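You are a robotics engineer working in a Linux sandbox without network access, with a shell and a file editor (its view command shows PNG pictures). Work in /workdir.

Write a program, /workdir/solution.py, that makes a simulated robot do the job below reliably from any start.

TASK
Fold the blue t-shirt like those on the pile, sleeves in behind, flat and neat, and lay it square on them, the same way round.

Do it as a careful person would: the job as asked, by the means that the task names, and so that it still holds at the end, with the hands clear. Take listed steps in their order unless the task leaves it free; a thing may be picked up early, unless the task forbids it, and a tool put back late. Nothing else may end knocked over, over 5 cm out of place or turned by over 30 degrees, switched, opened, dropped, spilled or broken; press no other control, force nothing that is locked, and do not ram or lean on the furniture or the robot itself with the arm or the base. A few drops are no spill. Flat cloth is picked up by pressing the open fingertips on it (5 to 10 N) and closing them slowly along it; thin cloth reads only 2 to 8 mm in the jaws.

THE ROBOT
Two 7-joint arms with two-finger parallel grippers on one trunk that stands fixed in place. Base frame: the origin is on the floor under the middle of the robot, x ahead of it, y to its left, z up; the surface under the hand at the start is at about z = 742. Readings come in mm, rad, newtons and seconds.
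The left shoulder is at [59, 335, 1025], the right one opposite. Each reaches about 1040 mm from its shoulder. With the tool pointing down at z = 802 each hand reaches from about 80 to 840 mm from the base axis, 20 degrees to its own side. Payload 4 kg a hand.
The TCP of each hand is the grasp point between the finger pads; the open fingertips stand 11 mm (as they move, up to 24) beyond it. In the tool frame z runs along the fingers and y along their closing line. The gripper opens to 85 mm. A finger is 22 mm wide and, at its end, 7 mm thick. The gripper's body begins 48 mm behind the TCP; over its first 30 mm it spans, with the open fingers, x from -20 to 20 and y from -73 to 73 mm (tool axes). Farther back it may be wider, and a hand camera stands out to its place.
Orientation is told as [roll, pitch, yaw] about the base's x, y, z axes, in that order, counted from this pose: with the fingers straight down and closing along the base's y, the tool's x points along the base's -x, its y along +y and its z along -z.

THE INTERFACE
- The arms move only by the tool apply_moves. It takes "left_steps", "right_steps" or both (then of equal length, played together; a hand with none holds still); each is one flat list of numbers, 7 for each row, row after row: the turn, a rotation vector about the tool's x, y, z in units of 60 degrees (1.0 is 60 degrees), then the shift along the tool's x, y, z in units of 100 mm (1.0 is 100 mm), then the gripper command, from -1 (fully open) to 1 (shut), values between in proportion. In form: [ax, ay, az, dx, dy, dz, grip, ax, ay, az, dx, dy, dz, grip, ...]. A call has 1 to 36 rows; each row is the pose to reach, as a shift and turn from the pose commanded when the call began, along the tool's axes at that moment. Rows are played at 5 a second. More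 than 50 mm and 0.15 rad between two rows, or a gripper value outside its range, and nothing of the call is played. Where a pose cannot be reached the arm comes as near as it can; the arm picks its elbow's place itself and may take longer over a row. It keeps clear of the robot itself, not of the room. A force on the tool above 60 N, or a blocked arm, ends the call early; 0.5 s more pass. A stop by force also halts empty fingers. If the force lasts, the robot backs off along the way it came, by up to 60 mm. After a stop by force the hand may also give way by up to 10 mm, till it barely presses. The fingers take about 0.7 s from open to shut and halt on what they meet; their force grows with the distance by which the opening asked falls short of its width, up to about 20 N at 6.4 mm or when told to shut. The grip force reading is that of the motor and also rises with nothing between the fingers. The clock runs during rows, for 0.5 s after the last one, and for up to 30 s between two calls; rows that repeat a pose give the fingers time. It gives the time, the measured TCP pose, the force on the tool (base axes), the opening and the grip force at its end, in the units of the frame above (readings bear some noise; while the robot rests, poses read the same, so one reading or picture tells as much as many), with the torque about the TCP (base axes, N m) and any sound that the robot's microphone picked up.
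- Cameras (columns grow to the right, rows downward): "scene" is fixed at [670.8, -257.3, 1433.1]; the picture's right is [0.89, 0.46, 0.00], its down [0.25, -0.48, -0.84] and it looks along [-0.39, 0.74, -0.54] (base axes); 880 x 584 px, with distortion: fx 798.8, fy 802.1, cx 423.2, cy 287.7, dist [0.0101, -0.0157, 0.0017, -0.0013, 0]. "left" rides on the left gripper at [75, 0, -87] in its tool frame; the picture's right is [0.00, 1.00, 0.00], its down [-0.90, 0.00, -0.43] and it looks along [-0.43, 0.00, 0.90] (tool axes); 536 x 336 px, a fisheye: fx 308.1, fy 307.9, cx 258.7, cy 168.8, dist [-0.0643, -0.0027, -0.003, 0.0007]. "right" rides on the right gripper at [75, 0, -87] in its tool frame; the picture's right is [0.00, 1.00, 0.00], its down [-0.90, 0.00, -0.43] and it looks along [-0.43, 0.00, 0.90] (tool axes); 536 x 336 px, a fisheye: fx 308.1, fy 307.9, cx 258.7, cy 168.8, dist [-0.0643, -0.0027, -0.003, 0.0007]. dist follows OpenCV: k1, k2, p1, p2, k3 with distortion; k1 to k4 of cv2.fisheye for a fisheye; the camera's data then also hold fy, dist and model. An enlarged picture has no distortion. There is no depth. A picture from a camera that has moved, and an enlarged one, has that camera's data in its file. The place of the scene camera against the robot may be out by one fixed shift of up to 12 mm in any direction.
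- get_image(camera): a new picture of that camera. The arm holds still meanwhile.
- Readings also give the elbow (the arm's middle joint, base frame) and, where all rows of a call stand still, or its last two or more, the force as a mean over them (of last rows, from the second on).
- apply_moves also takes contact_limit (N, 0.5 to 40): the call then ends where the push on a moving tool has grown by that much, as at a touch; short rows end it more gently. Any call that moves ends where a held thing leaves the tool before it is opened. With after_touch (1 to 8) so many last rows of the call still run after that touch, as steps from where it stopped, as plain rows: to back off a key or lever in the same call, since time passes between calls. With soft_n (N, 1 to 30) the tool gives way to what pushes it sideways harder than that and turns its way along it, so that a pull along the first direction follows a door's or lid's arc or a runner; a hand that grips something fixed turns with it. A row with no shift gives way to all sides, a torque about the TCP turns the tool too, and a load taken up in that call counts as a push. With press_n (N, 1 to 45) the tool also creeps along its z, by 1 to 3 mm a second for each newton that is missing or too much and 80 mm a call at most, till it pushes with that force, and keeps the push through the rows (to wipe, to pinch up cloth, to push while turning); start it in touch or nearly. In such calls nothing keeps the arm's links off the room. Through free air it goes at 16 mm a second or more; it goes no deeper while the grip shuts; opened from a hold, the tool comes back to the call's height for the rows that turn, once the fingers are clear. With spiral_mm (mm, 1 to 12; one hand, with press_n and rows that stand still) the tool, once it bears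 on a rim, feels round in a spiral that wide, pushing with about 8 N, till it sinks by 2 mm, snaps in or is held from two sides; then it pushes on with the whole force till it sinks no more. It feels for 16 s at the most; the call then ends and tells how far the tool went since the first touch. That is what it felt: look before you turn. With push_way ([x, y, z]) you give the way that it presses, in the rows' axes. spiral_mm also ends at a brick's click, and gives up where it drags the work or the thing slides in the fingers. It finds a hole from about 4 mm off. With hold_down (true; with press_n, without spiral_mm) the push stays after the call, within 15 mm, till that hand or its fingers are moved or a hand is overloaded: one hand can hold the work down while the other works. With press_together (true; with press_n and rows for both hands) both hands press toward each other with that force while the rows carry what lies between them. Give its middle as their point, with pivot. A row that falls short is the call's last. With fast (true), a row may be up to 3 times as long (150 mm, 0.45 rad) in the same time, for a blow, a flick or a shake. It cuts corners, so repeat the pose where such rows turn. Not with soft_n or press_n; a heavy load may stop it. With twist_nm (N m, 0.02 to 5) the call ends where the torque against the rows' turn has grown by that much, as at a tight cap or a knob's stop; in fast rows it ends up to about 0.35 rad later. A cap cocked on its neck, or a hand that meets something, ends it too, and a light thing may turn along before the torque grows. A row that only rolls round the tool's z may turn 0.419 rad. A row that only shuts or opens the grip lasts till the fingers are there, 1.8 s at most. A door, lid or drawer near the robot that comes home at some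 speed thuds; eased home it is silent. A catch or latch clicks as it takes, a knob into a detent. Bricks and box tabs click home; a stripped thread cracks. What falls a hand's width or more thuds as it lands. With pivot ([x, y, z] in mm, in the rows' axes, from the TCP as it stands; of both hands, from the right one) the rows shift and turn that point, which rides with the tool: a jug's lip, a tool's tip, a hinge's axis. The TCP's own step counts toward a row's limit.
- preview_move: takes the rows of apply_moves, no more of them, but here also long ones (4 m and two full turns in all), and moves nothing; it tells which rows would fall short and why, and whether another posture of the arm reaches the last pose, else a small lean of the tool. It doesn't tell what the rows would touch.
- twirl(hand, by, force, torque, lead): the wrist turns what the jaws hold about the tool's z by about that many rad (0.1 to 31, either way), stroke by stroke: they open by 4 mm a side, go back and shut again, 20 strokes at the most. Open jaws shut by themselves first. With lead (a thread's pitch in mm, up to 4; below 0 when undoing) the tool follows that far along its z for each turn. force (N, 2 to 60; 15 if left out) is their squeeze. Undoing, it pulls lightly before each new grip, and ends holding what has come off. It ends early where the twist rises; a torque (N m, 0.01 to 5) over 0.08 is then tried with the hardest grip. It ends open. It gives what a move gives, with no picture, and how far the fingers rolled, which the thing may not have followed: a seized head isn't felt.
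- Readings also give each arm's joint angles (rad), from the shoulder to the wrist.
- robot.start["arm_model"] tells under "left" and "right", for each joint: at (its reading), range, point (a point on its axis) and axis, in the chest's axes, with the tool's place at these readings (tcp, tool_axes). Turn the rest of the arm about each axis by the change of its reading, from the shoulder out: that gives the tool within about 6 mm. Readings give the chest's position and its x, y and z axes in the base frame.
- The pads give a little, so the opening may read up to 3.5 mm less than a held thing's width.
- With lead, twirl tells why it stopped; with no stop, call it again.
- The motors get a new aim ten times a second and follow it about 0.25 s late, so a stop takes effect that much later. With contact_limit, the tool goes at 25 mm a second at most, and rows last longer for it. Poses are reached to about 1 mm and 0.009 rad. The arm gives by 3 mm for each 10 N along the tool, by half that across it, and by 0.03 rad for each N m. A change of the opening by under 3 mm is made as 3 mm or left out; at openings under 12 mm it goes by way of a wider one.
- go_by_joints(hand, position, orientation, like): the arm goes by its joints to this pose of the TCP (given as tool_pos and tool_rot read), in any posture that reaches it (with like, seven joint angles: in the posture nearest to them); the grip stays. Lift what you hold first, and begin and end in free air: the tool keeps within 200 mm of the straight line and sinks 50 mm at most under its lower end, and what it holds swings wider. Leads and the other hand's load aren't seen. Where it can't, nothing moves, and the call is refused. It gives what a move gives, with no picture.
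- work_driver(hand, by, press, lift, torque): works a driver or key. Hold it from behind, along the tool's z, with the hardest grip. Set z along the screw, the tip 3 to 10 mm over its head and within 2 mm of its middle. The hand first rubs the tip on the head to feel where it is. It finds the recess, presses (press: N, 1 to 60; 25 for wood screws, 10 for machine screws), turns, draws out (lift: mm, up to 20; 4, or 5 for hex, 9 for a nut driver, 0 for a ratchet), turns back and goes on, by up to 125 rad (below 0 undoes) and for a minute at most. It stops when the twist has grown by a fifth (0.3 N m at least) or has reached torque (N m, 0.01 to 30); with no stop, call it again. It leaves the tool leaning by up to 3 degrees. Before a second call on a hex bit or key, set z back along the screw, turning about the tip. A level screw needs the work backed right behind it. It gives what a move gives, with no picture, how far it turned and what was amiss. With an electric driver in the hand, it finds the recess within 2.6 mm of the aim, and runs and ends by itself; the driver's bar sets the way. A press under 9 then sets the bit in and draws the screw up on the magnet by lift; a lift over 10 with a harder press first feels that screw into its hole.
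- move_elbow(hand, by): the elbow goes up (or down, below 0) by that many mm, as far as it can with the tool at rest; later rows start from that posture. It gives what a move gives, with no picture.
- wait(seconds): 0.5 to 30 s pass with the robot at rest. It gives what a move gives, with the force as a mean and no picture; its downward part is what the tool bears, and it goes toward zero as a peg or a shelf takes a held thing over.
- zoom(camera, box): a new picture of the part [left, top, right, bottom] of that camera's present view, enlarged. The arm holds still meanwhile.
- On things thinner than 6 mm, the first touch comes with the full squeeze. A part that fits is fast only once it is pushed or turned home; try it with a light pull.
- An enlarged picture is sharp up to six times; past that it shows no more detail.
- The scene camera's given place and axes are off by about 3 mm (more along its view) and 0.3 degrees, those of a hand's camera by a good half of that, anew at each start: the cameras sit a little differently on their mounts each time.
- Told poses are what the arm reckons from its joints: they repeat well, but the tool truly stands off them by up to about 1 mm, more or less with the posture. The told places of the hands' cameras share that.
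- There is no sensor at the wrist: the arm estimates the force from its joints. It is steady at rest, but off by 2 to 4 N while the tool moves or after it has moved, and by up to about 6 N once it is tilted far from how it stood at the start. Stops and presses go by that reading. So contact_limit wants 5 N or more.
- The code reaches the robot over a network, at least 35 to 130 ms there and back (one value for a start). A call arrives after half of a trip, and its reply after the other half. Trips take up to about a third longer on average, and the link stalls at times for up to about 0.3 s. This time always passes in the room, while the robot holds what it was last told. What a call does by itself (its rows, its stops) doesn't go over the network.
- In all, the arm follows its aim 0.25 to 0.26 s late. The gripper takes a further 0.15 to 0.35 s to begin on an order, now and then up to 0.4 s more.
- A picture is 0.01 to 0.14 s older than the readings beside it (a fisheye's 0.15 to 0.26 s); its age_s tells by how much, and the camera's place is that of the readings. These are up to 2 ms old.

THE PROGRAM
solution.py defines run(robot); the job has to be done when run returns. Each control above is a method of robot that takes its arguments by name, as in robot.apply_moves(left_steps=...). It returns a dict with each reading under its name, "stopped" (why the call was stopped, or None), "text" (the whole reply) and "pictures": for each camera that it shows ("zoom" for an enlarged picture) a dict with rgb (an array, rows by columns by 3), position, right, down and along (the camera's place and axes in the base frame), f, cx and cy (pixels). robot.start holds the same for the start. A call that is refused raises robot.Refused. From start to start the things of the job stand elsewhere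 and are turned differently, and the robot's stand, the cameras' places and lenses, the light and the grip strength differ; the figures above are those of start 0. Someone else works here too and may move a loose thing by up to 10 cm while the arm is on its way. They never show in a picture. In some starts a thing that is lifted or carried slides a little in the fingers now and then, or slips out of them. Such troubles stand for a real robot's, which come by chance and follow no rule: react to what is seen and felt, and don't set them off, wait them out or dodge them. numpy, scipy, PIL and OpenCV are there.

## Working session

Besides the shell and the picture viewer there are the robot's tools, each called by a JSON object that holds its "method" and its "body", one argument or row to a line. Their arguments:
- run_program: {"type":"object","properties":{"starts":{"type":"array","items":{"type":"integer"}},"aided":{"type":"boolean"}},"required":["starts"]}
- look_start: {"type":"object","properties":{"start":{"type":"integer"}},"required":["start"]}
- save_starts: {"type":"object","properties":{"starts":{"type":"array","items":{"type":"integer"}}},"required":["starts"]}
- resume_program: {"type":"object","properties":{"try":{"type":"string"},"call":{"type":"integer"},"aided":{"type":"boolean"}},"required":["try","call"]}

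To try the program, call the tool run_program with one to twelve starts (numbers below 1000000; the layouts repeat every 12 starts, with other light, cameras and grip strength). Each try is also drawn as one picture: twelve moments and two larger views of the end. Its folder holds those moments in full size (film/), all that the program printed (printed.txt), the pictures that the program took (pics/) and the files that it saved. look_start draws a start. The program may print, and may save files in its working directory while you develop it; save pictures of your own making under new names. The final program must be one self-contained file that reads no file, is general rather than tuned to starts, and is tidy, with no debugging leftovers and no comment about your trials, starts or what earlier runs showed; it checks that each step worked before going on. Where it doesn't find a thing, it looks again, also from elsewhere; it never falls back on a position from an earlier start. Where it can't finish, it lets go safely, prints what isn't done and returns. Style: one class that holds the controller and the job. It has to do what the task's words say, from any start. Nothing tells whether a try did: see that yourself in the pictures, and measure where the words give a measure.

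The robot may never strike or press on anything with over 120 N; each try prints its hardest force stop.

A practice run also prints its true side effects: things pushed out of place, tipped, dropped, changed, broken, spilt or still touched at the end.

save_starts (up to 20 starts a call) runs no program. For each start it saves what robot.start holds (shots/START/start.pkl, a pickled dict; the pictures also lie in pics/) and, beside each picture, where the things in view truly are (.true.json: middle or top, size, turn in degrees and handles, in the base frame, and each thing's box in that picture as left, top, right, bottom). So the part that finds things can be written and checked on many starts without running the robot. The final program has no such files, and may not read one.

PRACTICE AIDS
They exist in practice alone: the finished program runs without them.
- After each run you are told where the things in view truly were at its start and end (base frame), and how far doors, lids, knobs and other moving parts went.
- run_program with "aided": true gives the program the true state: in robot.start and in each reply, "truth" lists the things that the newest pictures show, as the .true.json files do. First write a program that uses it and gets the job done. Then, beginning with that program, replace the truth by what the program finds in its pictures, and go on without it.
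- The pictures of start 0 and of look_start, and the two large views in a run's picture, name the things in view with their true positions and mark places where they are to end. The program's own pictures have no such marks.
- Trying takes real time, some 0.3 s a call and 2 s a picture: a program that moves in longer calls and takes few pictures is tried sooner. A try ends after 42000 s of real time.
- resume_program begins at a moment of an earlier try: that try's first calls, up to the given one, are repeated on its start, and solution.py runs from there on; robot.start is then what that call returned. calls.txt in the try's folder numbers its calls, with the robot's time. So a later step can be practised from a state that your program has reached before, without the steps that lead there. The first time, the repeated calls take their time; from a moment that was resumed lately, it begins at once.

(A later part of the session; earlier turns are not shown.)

View /workdir/v/a.png

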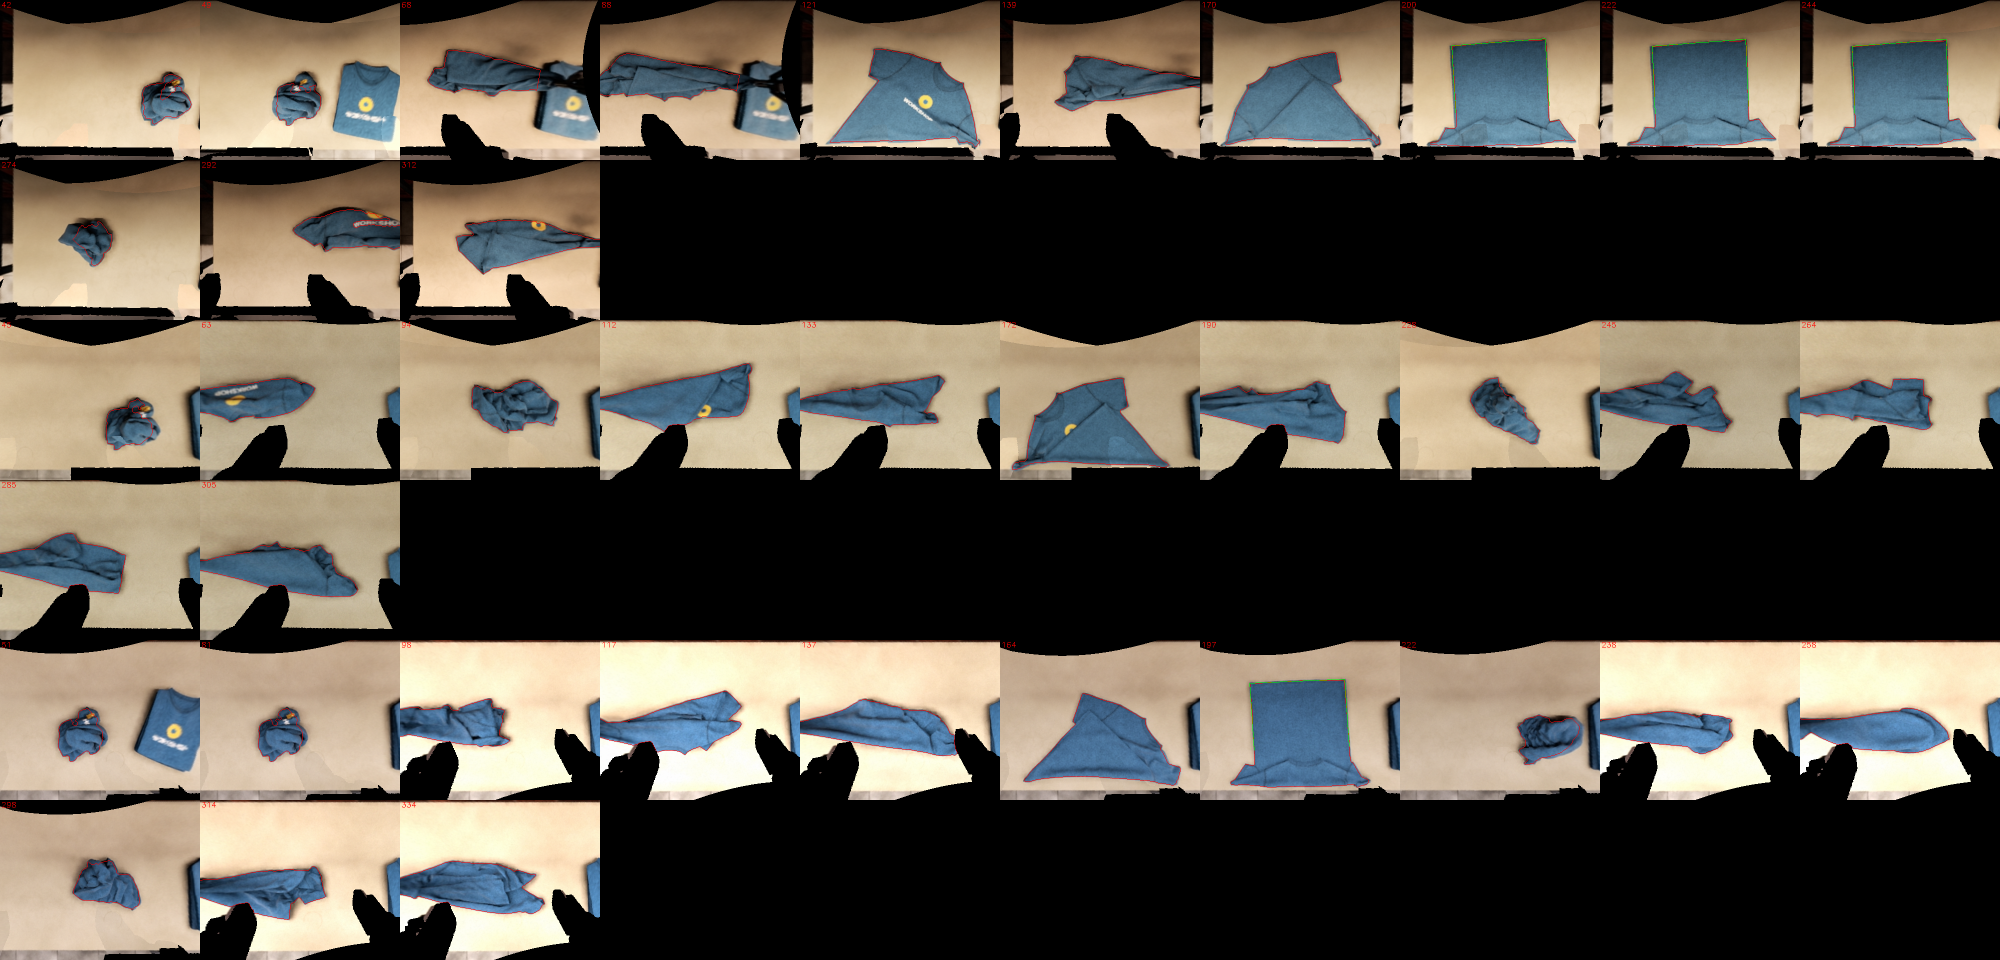

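```bash
cd /workdir; ls; ls dev runs; wc -l dev/core.py dev/hooks.py
```

```text
dev
loc
ls_true.py
mk
mont.py
pics
runs
shots
sim
solution.py
start0
v
dev:
base.py
cam.py
cloth.py
core.py
core_v1.py
core_v2.py
core_v3a.py
cov.py
e1.py
e2.py
e3.py
ed.py
fine.py
hooks.py
jit.py
k1.py
kin.py
lab.py
lg.py
mock.py
prog.py
real.py
rig.py
rm.py
sheet.py
sim.py
sol_e3.py
strip.py
t1.py
tc.py
tops.py
tt.py
tv.py
tv2.py
x1.py
x2.py
x3.py

runs:
002_start2
003_start2
004_start4
004_start7
004_start8
006_start1
006_start13
006_start19
006_start31
006_start67
006_start7
006_start8
007_start7
008_start7
009_start110
009_start111
009_start114
009_start115
009_start116
009_start117
010_start110
010_start111
010_start114
010_start115
010_start116
010_start117
011_start121
011_start122
011_start123
011_start126
011_start127
011_start128
 1072 dev/core.py
   67 dev/hooks.py
 1139 total
```

```bash
cd /workdir; sed -n 1,420p dev/core.py
```

```text
"""Folds the loose t-shirt like those on the pile and lays it on them.

The shirt is shaken out and laid face up, and its lower half is turned under. Then it is lifted by one
of its long fold lines and laid on the pile in a zigzag, which tucks both sides and sleeves in behind.

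Lengths are in mm and angles in degrees, in the base frame. A hand's pose is the vector
[x, y, z of the fingertips, heading of its camera side, lean towards x, lean towards y, gap].
"""
from collections import Counter

import cv2
import numpy as np
from scipy.ndimage import binary_fill_holes, map_coordinates
from scipy.optimize import minimize
from scipy.spatial.distance import cdist
from scipy.spatial.transform import Rotation

TABLE = 742.0
HANDS = ("left", "right")
SIDE = {"left": 1, "right": -1}
OTHER = {"left": "right", "right": "left"}
DOWN = np.diag([-1.0, 1.0, -1.0])
UPPER_ARM, FOREARM, HAND = 421.0, 314.0, 334.0
OPEN = 85.0
CORNERS = np.array([(1, 1), (1, -1), (-1, -1), (-1, 1)])
LEANS = 6.0 * np.mgrid[-6:7, -6:7].reshape(2, -1).T

# The top view of the table: the place of its first cell and the size of a cell.
ORIGIN, CELL = np.array([100.0, -1400.0]), 2.5
GRID = ORIGIN + CELL * np.stack(np.mgrid[:440, :1120], -1)

# The spread shirt: half its width, and how far above the hem its parts lie.
HALF_WIDTH = 232.0
CROSS_FOLD, RING, SHOULDER, COLLAR = 316.0, 486.0, 637.0, 675.0
# With its lower half turned under: half its outline, from the fold towards the collar and to one side.
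HALVED = np.array([(0, 0), (0, 232), (80, 285), (190, 350), (290, 210), (360, 76)], float)
LANE = 820.0  # how far the shirt is trailed out
LAST_START, LAST_STEP = 720.0, 1000.0  # seconds after which it is no longer folded anew, or at all


class Trouble(Exception):
    """A step did not work out; the job goes on from a fresh look."""


def unit(v):
    return np.asarray(v, float) / (np.linalg.norm(v) + 1e-9)


def way(angle):
    return np.stack([np.cos(np.radians(angle)), np.sin(np.radians(angle))], -1)


def bearing(v):
    return np.degrees(np.arctan2(v[1], v[0]))


def wrap(angle, period=360):
    return (angle + period / 2) % period - period / 2


def axes(angle):
    """Rows: the direction `angle` and the one to its left."""
    return np.stack([way(angle), way(angle + 90)], -2)


def excess(value):
    return np.maximum(value, 0)


def pose(xy=None, z=None, heading=None, lean=None, gap=None):
    """A pose in which whatever is left out stays as it was."""
    xy, lean = ((None, None) if v is None else v for v in (xy, lean))
    return np.array([*xy, z, heading, *lean, gap], float)


def finger_length(gap):
    """How far the fingertips stand beyond the TCP."""
    return np.sqrt(57.15 ** 2 - (gap / 2 - 5) ** 2) - 32.4


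def fingers_for(lean):
    """The direction of the fingers at one or more leans."""
    size = np.radians(np.linalg.norm(lean, axis=-1, keepdims=True))
    return np.concatenate([np.radians(lean) * np.sinc(size / np.pi), -np.cos(size)], -1)


def disc(radius):
    size = 2 * round(radius / CELL) + 1
    return cv2.getStructuringElement(cv2.MORPH_ELLIPSE, (size, size))


def grown(mask, radius):
    change = cv2.dilate if radius > 0 else cv2.erode
    return change(mask.astype(np.uint8), disc(abs(radius))) > 0


def blobs(mask, least=2500):
    """The connected parts of a top view that cover `least` square mm, largest first."""
    count, labels, stats, _ = cv2.connectedComponentsWithStats(mask.astype(np.uint8))
    order = sorted(range(1, count), key=lambda i: -stats[i, cv2.CC_STAT_AREA])
    return [labels == i for i in order if stats[i, cv2.CC_STAT_AREA] * CELL ** 2 > least]


def largest(mask, name):
    found = blobs(mask)
    if not found:
        raise Trouble(f"{name} is not in view")
    return found[0]


def area(mask):
    return mask.sum() * CELL ** 2


def rim(mask):
    found, _ = cv2.findContours(mask.astype(np.uint8), cv2.RETR_EXTERNAL, cv2.CHAIN_APPROX_NONE)
    return ORIGIN + CELL * max(found, key=len)[:, 0, ::-1]


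def drawn(polygon):
    cells = np.round((polygon - ORIGIN) / CELL)[:, ::-1].astype(np.int32)
    return cv2.fillPoly(np.zeros(GRID.shape[:2], np.uint8), [cells], 1) > 0


def box(centre, angle, size):
    return drawn(centre + CORNERS * size / 2 @ axes(angle))


def depth_in(mask):
    """A function that tells how far points lie inside a shape; outside it is negative."""
    inside, outside = (cv2.distanceTransform(m.astype(np.uint8), cv2.DIST_L2, 5) for m in (mask, ~mask))
    field = CELL * (inside - outside)
    return lambda points: map_coordinates(field, ((points - ORIGIN) / CELL).T, order=1, mode="nearest")


def descend(cost, start, step, rounds):
    simplex = np.vstack([start, start + np.diag(step)])
    return minimize(cost, start, method="Nelder-Mead",
                    options={"initial_simplex": simplex, "maxiter": rounds, "xatol": 0.2, "fatol": 1e-3})


def hull(points):
    return drawn(cv2.convexHull(np.float32(points))[:, 0])


def corner(mask, point):
    """Where to pinch the corner of a shape at `point`, and the bearing of its inside."""
    points = GRID[mask]
    inward = unit(points[np.linalg.norm(points - point, axis=1) < 45].mean(0) - point)
    return point + 13 * inward, bearing(inward)


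def fit_end(shape, depth, angles):
    """Lays a square end of the shirt, with its sides as far as `depth`, on the rim of a shape.

    Returns the middle of the end, the bearing into the shirt, the step to its left side and the mean miss.
    """
    inside, points = depth_in(shape), rim(shape)
    own = np.vstack([np.linspace((0, -0.9), (0, 0.9), 14), *(np.linspace((20, s), (depth, s), 9) for s in (1, -1))])

    def across(p):
        return p[4] * way(p[2] + 90 + p[3])

    def miss(p):
        return np.minimum(np.abs(inside(p[:2] + own @ [way(p[2]), across(p)])), 30).mean()

    def cost(p):
        return miss(p) + (p[3] / 6) ** 2 + ((p[4] - HALF_WIDTH) / 14) ** 2

    starts = []
    for angle in angles:
        along, aside = axes(angle) @ points.T
        aside = aside[along < along.min() + 0.6 * depth + 20]
        starts.append(np.r_[(along.min() + 8, (aside.min() + aside.max()) / 2) @ axes(angle), angle, 0, HALF_WIDTH])
    rough = min((descend(cost, s, [12, 12, 4, 2, 6], 80) for s in sorted(starts, key=cost)[:4]), key=lambda r: r.fun)
    best = descend(cost, rough.x, [4, 4, 1, 1, 3], 150).x
    return best[:2], wrap(best[2]), across(best), miss(best)


def top_view(picture, z):
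    """A fisheye picture as seen from above at height z, and which cells of that it shows."""
    rgb = picture["rgb"]
    rays = np.dstack([GRID, np.full(GRID.shape[:2], z)]) - picture["position"]
    x, y, depth = (rays.astype(np.float32) @ np.float32(picture[k]) for k in ("right", "down", "along"))
    radius = np.hypot(x, y) + 1e-6
    angle = np.arctan2(radius, depth)
    scale = angle * np.polyval(np.float32([*picture["dist"][::-1], 1]), angle ** 2) / radius
    column = np.float32(np.where(angle < 1.2, picture["cx"] + picture["f"] * x * scale, -9))
    row = np.float32(picture["cy"] + picture["fy"] * y * scale)
    fingers = (rgb.max(2) < 70) & ~is_blue(rgb)
    fingers[:int(0.58 * len(rgb))] = False
    fingers = cv2.morphologyEx(fingers.astype(np.uint8), cv2.MORPH_OPEN, np.ones((5, 5)))
    fingers = cv2.morphologyEx(fingers, cv2.MORPH_CLOSE, np.ones((11, 11)))
    clear = 255 - 255 * cv2.dilate(fingers, np.ones((9, 9)))
    return (cv2.remap(rgb, column, row, cv2.INTER_LINEAR).astype(np.float32),
            cv2.remap(clear, column, row, cv2.INTER_LINEAR) == 255)


def tint(rgb):
    return rgb / (rgb.sum(-1, keepdims=True) + 1)


def is_blue(rgb):
    red, _, blue = np.moveaxis(np.float32(rgb), -1, 0)
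    return blue - red > 0.06 * (blue + red) + 4


def print_in(rgb, seen):
    """The yellow and the pale cells of a top view, judged against the table and the cloth in it."""
    red, green, blue = np.moveaxis(rgb, -1, 0)
    cloth = seen & is_blue(rgb)
    bright = seen & ~cloth & (green > 90) & (green > 0.7 * red)
    if not cloth.any() or not bright.any():
        return cloth & False, cloth & False
    yellow = bright & (blue < 0.8 * np.median(blue[bright] / green[bright]) * green)
    return yellow, seen & ~yellow & (red > 1.4 * np.median(red[cloth]) + 30)


def read_print(ring, pale):
    """The middle of the ring and, from the line of text below it, the bearing of the collar; or None."""
    found = blobs(ring, 2300)
    if not found:
        return None
    centre = GRID[found[0]].mean(0)
    text = GRID[pale] - centre
    text = text[np.abs(np.linalg.norm(text, axis=1) - 85) < 40]
    for _ in range(2):
        if len(text) * CELL ** 2 < 1200:
            return None
        along, across = np.linalg.svd(text - text.mean(0), full_matrices=False)[2]
        text = text[np.abs(text @ across - np.median(text @ across)) < 22]
    if np.ptp(text @ along) < 140:
        return None
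    return centre, bearing(-across * np.sign(text.mean(0) @ across))


class Folder:
    def __init__(self, robot):
        self.robot = robot
        self.reading = robot.start
        chest = np.array(robot.start["chest position"])
        self.shoulder = {h: chest + [60, 330 * SIDE[h], 0] for h in HANDS}
        self.pose, self.frame = {}, {}
        self.table = np.ones(GRID.shape[:2], bool)
        self.near, self.far, self.right, self.left = 200.0, 950.0, -750.0, 750.0
        self.pile, self.pile_angle, self.home = None, 0.0, None
        self.size, self.top = np.array([350.0, 275.0]), TABLE + 35
        self.side = 1  # on which side of the pile the shirt is spread
        self.middle = self.view = 0.0  # the y at which it is spread, and at which it was last put down
        self.face_up = False  # whether the shirt is thought to be the way round that brings its print on top
        self.tries = Counter()
        self.chance = np.random.default_rng(0)

    # ------------------------------------------------------------------ moving

    def arm_line(self, hand, point, fingers):
        """Elbow and wrist of an arm with its fingertips at `point`, and whether it can stand so."""
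        wrist = point - HAND * fingers - self.shoulder[hand]
        span, level = np.linalg.norm(wrist, axis=-1), np.hypot(wrist[..., 0], wrist[..., 1])
        bend = (span ** 2 + FOREARM ** 2 - UPPER_ARM ** 2) / (2 * span * FOREARM)
        rise = np.arctan2(wrist[..., 2], level) - np.arccos(np.clip(bend, -1, 1))
        forearm = np.stack([*(wrist[..., :2].T * np.cos(rise) / level), np.sin(rise)], -1)
        good = (span > 290) & (span < 712) & (level > 150) & (np.sum(forearm * fingers, axis=-1) > -0.33)
        wrist = wrist + self.shoulder[hand]
        return wrist - FOREARM * forearm, wrist, good

    def reaching_lean(self, hand, p):
        """The lean of a pose, changed towards or away from the shoulder as far as the arm needs."""
        leans = p[4:6] + np.array(sorted(np.arange(-45.0, 100), key=abs))[:, None] * self.outward(hand, p)
        good = self.arm_line(hand, p[:3], fingers_for(leans))[2]
        if not good.any():
            raise Trouble(f"the {hand} hand cannot reach {np.round(p[:3])}")
        return leans[np.argmax(good)]

    def arm_points(self, hand, p):
        """Points along the middle of an arm, from its post to its hand and camera."""
        fingers = fingers_for(self.reaching_lean(hand, p))
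        elbow, wrist, _ = self.arm_line(hand, p[:3], fingers)
        camera = p[:3] - 110 * fingers + [*(60 * way(p[3])), 0]
        joints = [self.shoulder[hand] - [0, 0, 280], self.shoulder[hand], elbow, wrist, p[:3] - 90 * fingers, camera]
        return np.vstack([np.linspace(a, b, 7) for a, b in zip(joints, joints[1:])])

    def easy_lean(self, hand, point, other_arm):
        """The least lean that keeps the elbow ahead of the shoulder and the wrist off the other arm's points."""
        leans = LEANS + self.reaching_lean(hand, np.r_[point, 0, 0, 0])
        elbow, wrist, good = self.arm_line(hand, point, fingers_for(leans))
        ahead = (elbow - self.shoulder[hand])[:, :2] @ self.outward(hand, point)
        room = np.min([cdist(p, other_arm).min(1) for p in (elbow, wrist, (wrist + point) / 2)], axis=0)
        cost = np.linalg.norm(LEANS, axis=1) + 0.4 * excess(80 - ahead) + 0.7 * excess(175 - room)
        return leans[np.argmin(np.where(good, cost, np.inf))]

    def strain(self, places, reach, least=180):
        """How awkward it is to have the hands at these places: far out, close in, or under the other arm."""
        total = 0
        for hand, xy in places.items():
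            distance = np.linalg.norm(xy - self.shoulder[hand][:2], axis=-1)
            own, arm = (p - self.shoulder[OTHER[hand]][:2] for p in (xy, places[OTHER[hand]]))
            share = np.clip((own * arm).sum(-1) / (arm * arm).sum(-1), 0, 1)
            room = np.linalg.norm(own - share[..., None] * arm, axis=-1)
            total = total + excess(distance - reach) + excess(least - distance) + excess(200 - room)
        return total

    def outward(self, hand, xy):
        return unit(xy[:2] - self.shoulder[hand][:2])

    def tool_frame(self, hand, p):
        lean = self.reaching_lean(hand, p)
        turn = (Rotation.from_rotvec([lean[1], -lean[0], 0], degrees=True)
                * Rotation.from_euler("z", p[3] + 180, degrees=True)).as_matrix() @ DOWN
        return p[:3] - finger_length(p[6]) * turn[:, 2], turn

    def take_pose_from_reading(self, hand, gap):
        tcp = np.array(self.reading[hand + "_tool_pos"])
        turn = Rotation.from_euler("xyz", self.reading[hand + "_tool_rot"]).as_matrix() @ DOWN
        lean = unit(turn[:2, 2]) * np.degrees(np.arccos(np.clip(-turn[2, 2], -1, 1)))
        upright = Rotation.from_rotvec([-lean[1], lean[0], 0], degrees=True).as_matrix() @ turn
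        out = bearing(self.outward(hand, tcp))
        heading = out + wrap(bearing(upright[:, 0]) - out)
        self.frame[hand] = tcp, turn
        self.pose[hand] = np.array([*(tcp + finger_length(gap) * turn[:, 2]), heading, *lean, gap])

    def rows_for(self, start, end, speed, least):
        """Tool frames and gaps, at even times, along the straight way between poses."""
        def at(share):
            poses = {h: start[h] + share * (end[h] - start[h]) for h in start}
            return {h: (*self.tool_frame(h, p), p[6]) for h, p in poses.items()}

        shares = np.linspace(0, 1, 13)
        samples = [at(share) for share in shares]
        effort = np.cumsum([0] + [
            max(max(np.linalg.norm(a[h][0] - b[h][0]) / speed,
                    Rotation.from_matrix(a[h][1].T @ b[h][1]).magnitude() / 1.1, 1e-3) for h in a)
            for a, b in zip(samples, samples[1:])])
        count = max(least, int(np.ceil(5 * effort[-1] - 0.1)))
        return [at(s) for s in np.interp(np.arange(1, count + 1) / count * effort[-1], effort, shares)]

    def attempt(self, *legs, speed=400.0, **options):
        """Plays legs, each {hand: pose} with an optional "speed" and least number of "rows".

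        Returns whether all of it was played.
        """
        now = {h: self.pose[h] for h in HANDS if any(h in leg for leg in legs)}
        rows = []
        for leg in legs:
            goal = {h: np.where(np.isnan(leg.get(h, pose())), p, leg.get(h, p)) for h, p in now.items()}
            rows += self.rows_for(now, goal, leg.get("speed", speed), leg.get("rows", 1))
            now = goal
        if all(np.allclose(now[h], self.pose[h]) for h in now) and len(rows) == 1:
            return True
        for first in range(0, len(rows), 36):
            steps = dict(options)
            for hand in now:
                tcps, turns, gaps = map(np.array, zip(*(row[hand] for row in rows[first:first + 36])))
                tcp, turn = self.frame[hand]
                turned = Rotation.from_matrix([np.eye(3), *(turn.T @ turns)])
                if (np.linalg.norm(np.diff([tcp, *tcps], axis=0), axis=1).max() > 49
                        or (turned[:-1].inv() * turned[1:]).magnitude().max() > 0.145):
                    steps["fast"] = True
                steps[hand + "_steps"] = np.c_[turned[1:].as_rotvec(degrees=True) / 60, (tcps - tcp) @ turn / 100,
                                               np.clip(1 - 2 * gaps / OPEN, -1, 1)].ravel().tolist()
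                self.frame[hand] = tcps[-1], turns[-1]
            self.reading = self.robot.apply_moves(**steps)
            if self.reading["stopped"] or any("reach" in key for key in self.reading):
                for hand in now:
                    self.take_pose_from_reading(hand, rows[first][hand][2])
                return False
        self.pose.update(now)
        return True

    def move(self, *legs, **options):
        if not self.attempt(*legs, **options):
            raise Trouble(self.reading["stopped"] or "an arm fell short of its pose")

    def carry(self, hands, *legs, **options):
        """A move in which these hands must keep hold of the cloth."""
        self.move(*legs, **options)
        if not all(self.holds(h) for h in hands):
            raise Trouble("the shirt slipped out of the fingers")

    def holds(self, hand):
        return self.reading[hand + "_width"] > 0.7

    def lookout(self, y, depth=340.0):
        """A pose whose camera sees, clear of the fingers, the table around `depth` behind its near edge."""
        x = self.near + depth
        stand = max(320 + 0.37 * x, 455)
        return pose((stand, y), 1260, 0, (15.5 + bearing((630, x - stand - 50)), 0), OPEN)

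    def out_of_the_way(self, hand, y):
        """A leg that takes a hand, if it is free, to its own side of the place y."""
        idle = self.pose[hand][6] > 10 and SIDE[hand] * (self.pose[hand][1] - y) < 380
        return {hand: self.lookout(y + SIDE[hand] * 420)} if idle else {}

    def take_up_posture(self, hand):
        """Goes by the joints to a lookout on the hand's own side, with the elbow up and the wrist in mid range."""
        other = self.reading[OTHER[hand] + "_tool_pos"][1]
        y = SIDE[hand] * max(SIDE[hand] * other + 380, 190) if OTHER[hand] in self.pose else SIDE[hand] * 400
        tcp, turn = self.tool_frame(hand, self.lookout(y))
        self.reading = self.robot.go_by_joints(
            hand=hand, position=tcp.tolist(), orientation=Rotation.from_matrix(turn @ DOWN).as_euler("xyz").tolist(),
            like=[np.radians(bearing(self.outward(hand, tcp))), 0.3, 0.0, 0.8, 0.0, 1.7, 0.0])
        self.take_pose_from_reading(hand, self.reading[hand + "_width"])

    def twisted(self, hand):
        joints = self.reading[hand + "_joint angles"]
        heading = np.radians(bearing(self.outward(hand, self.pose[hand])))
        return abs(joints[0] - heading) > 1.3 or abs(joints[2]) > 1.3 or abs(joints[4]) > 1.6

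    def stand_back(self, leg):
        """Moves the empty hands, and unwinds an arm that has got twisted."""
        arrived = self.attempt(leg)
        twisted = [h for h in leg if self.twisted(h)] or ([] if arrived else list(leg))
        for hand in twisted:
            self.take_up_posture(hand)
        if twisted:
            self.move(leg)

    def touching_poses(self, hand, xy, heading, z, give, later):
        """Poses with both fingertips level at height z, closing across `heading`, each with its awkwardness."""
        out, sizes, found = bearing(self.outward(hand, xy)), np.arange(-48.0, 49, 4), []
```

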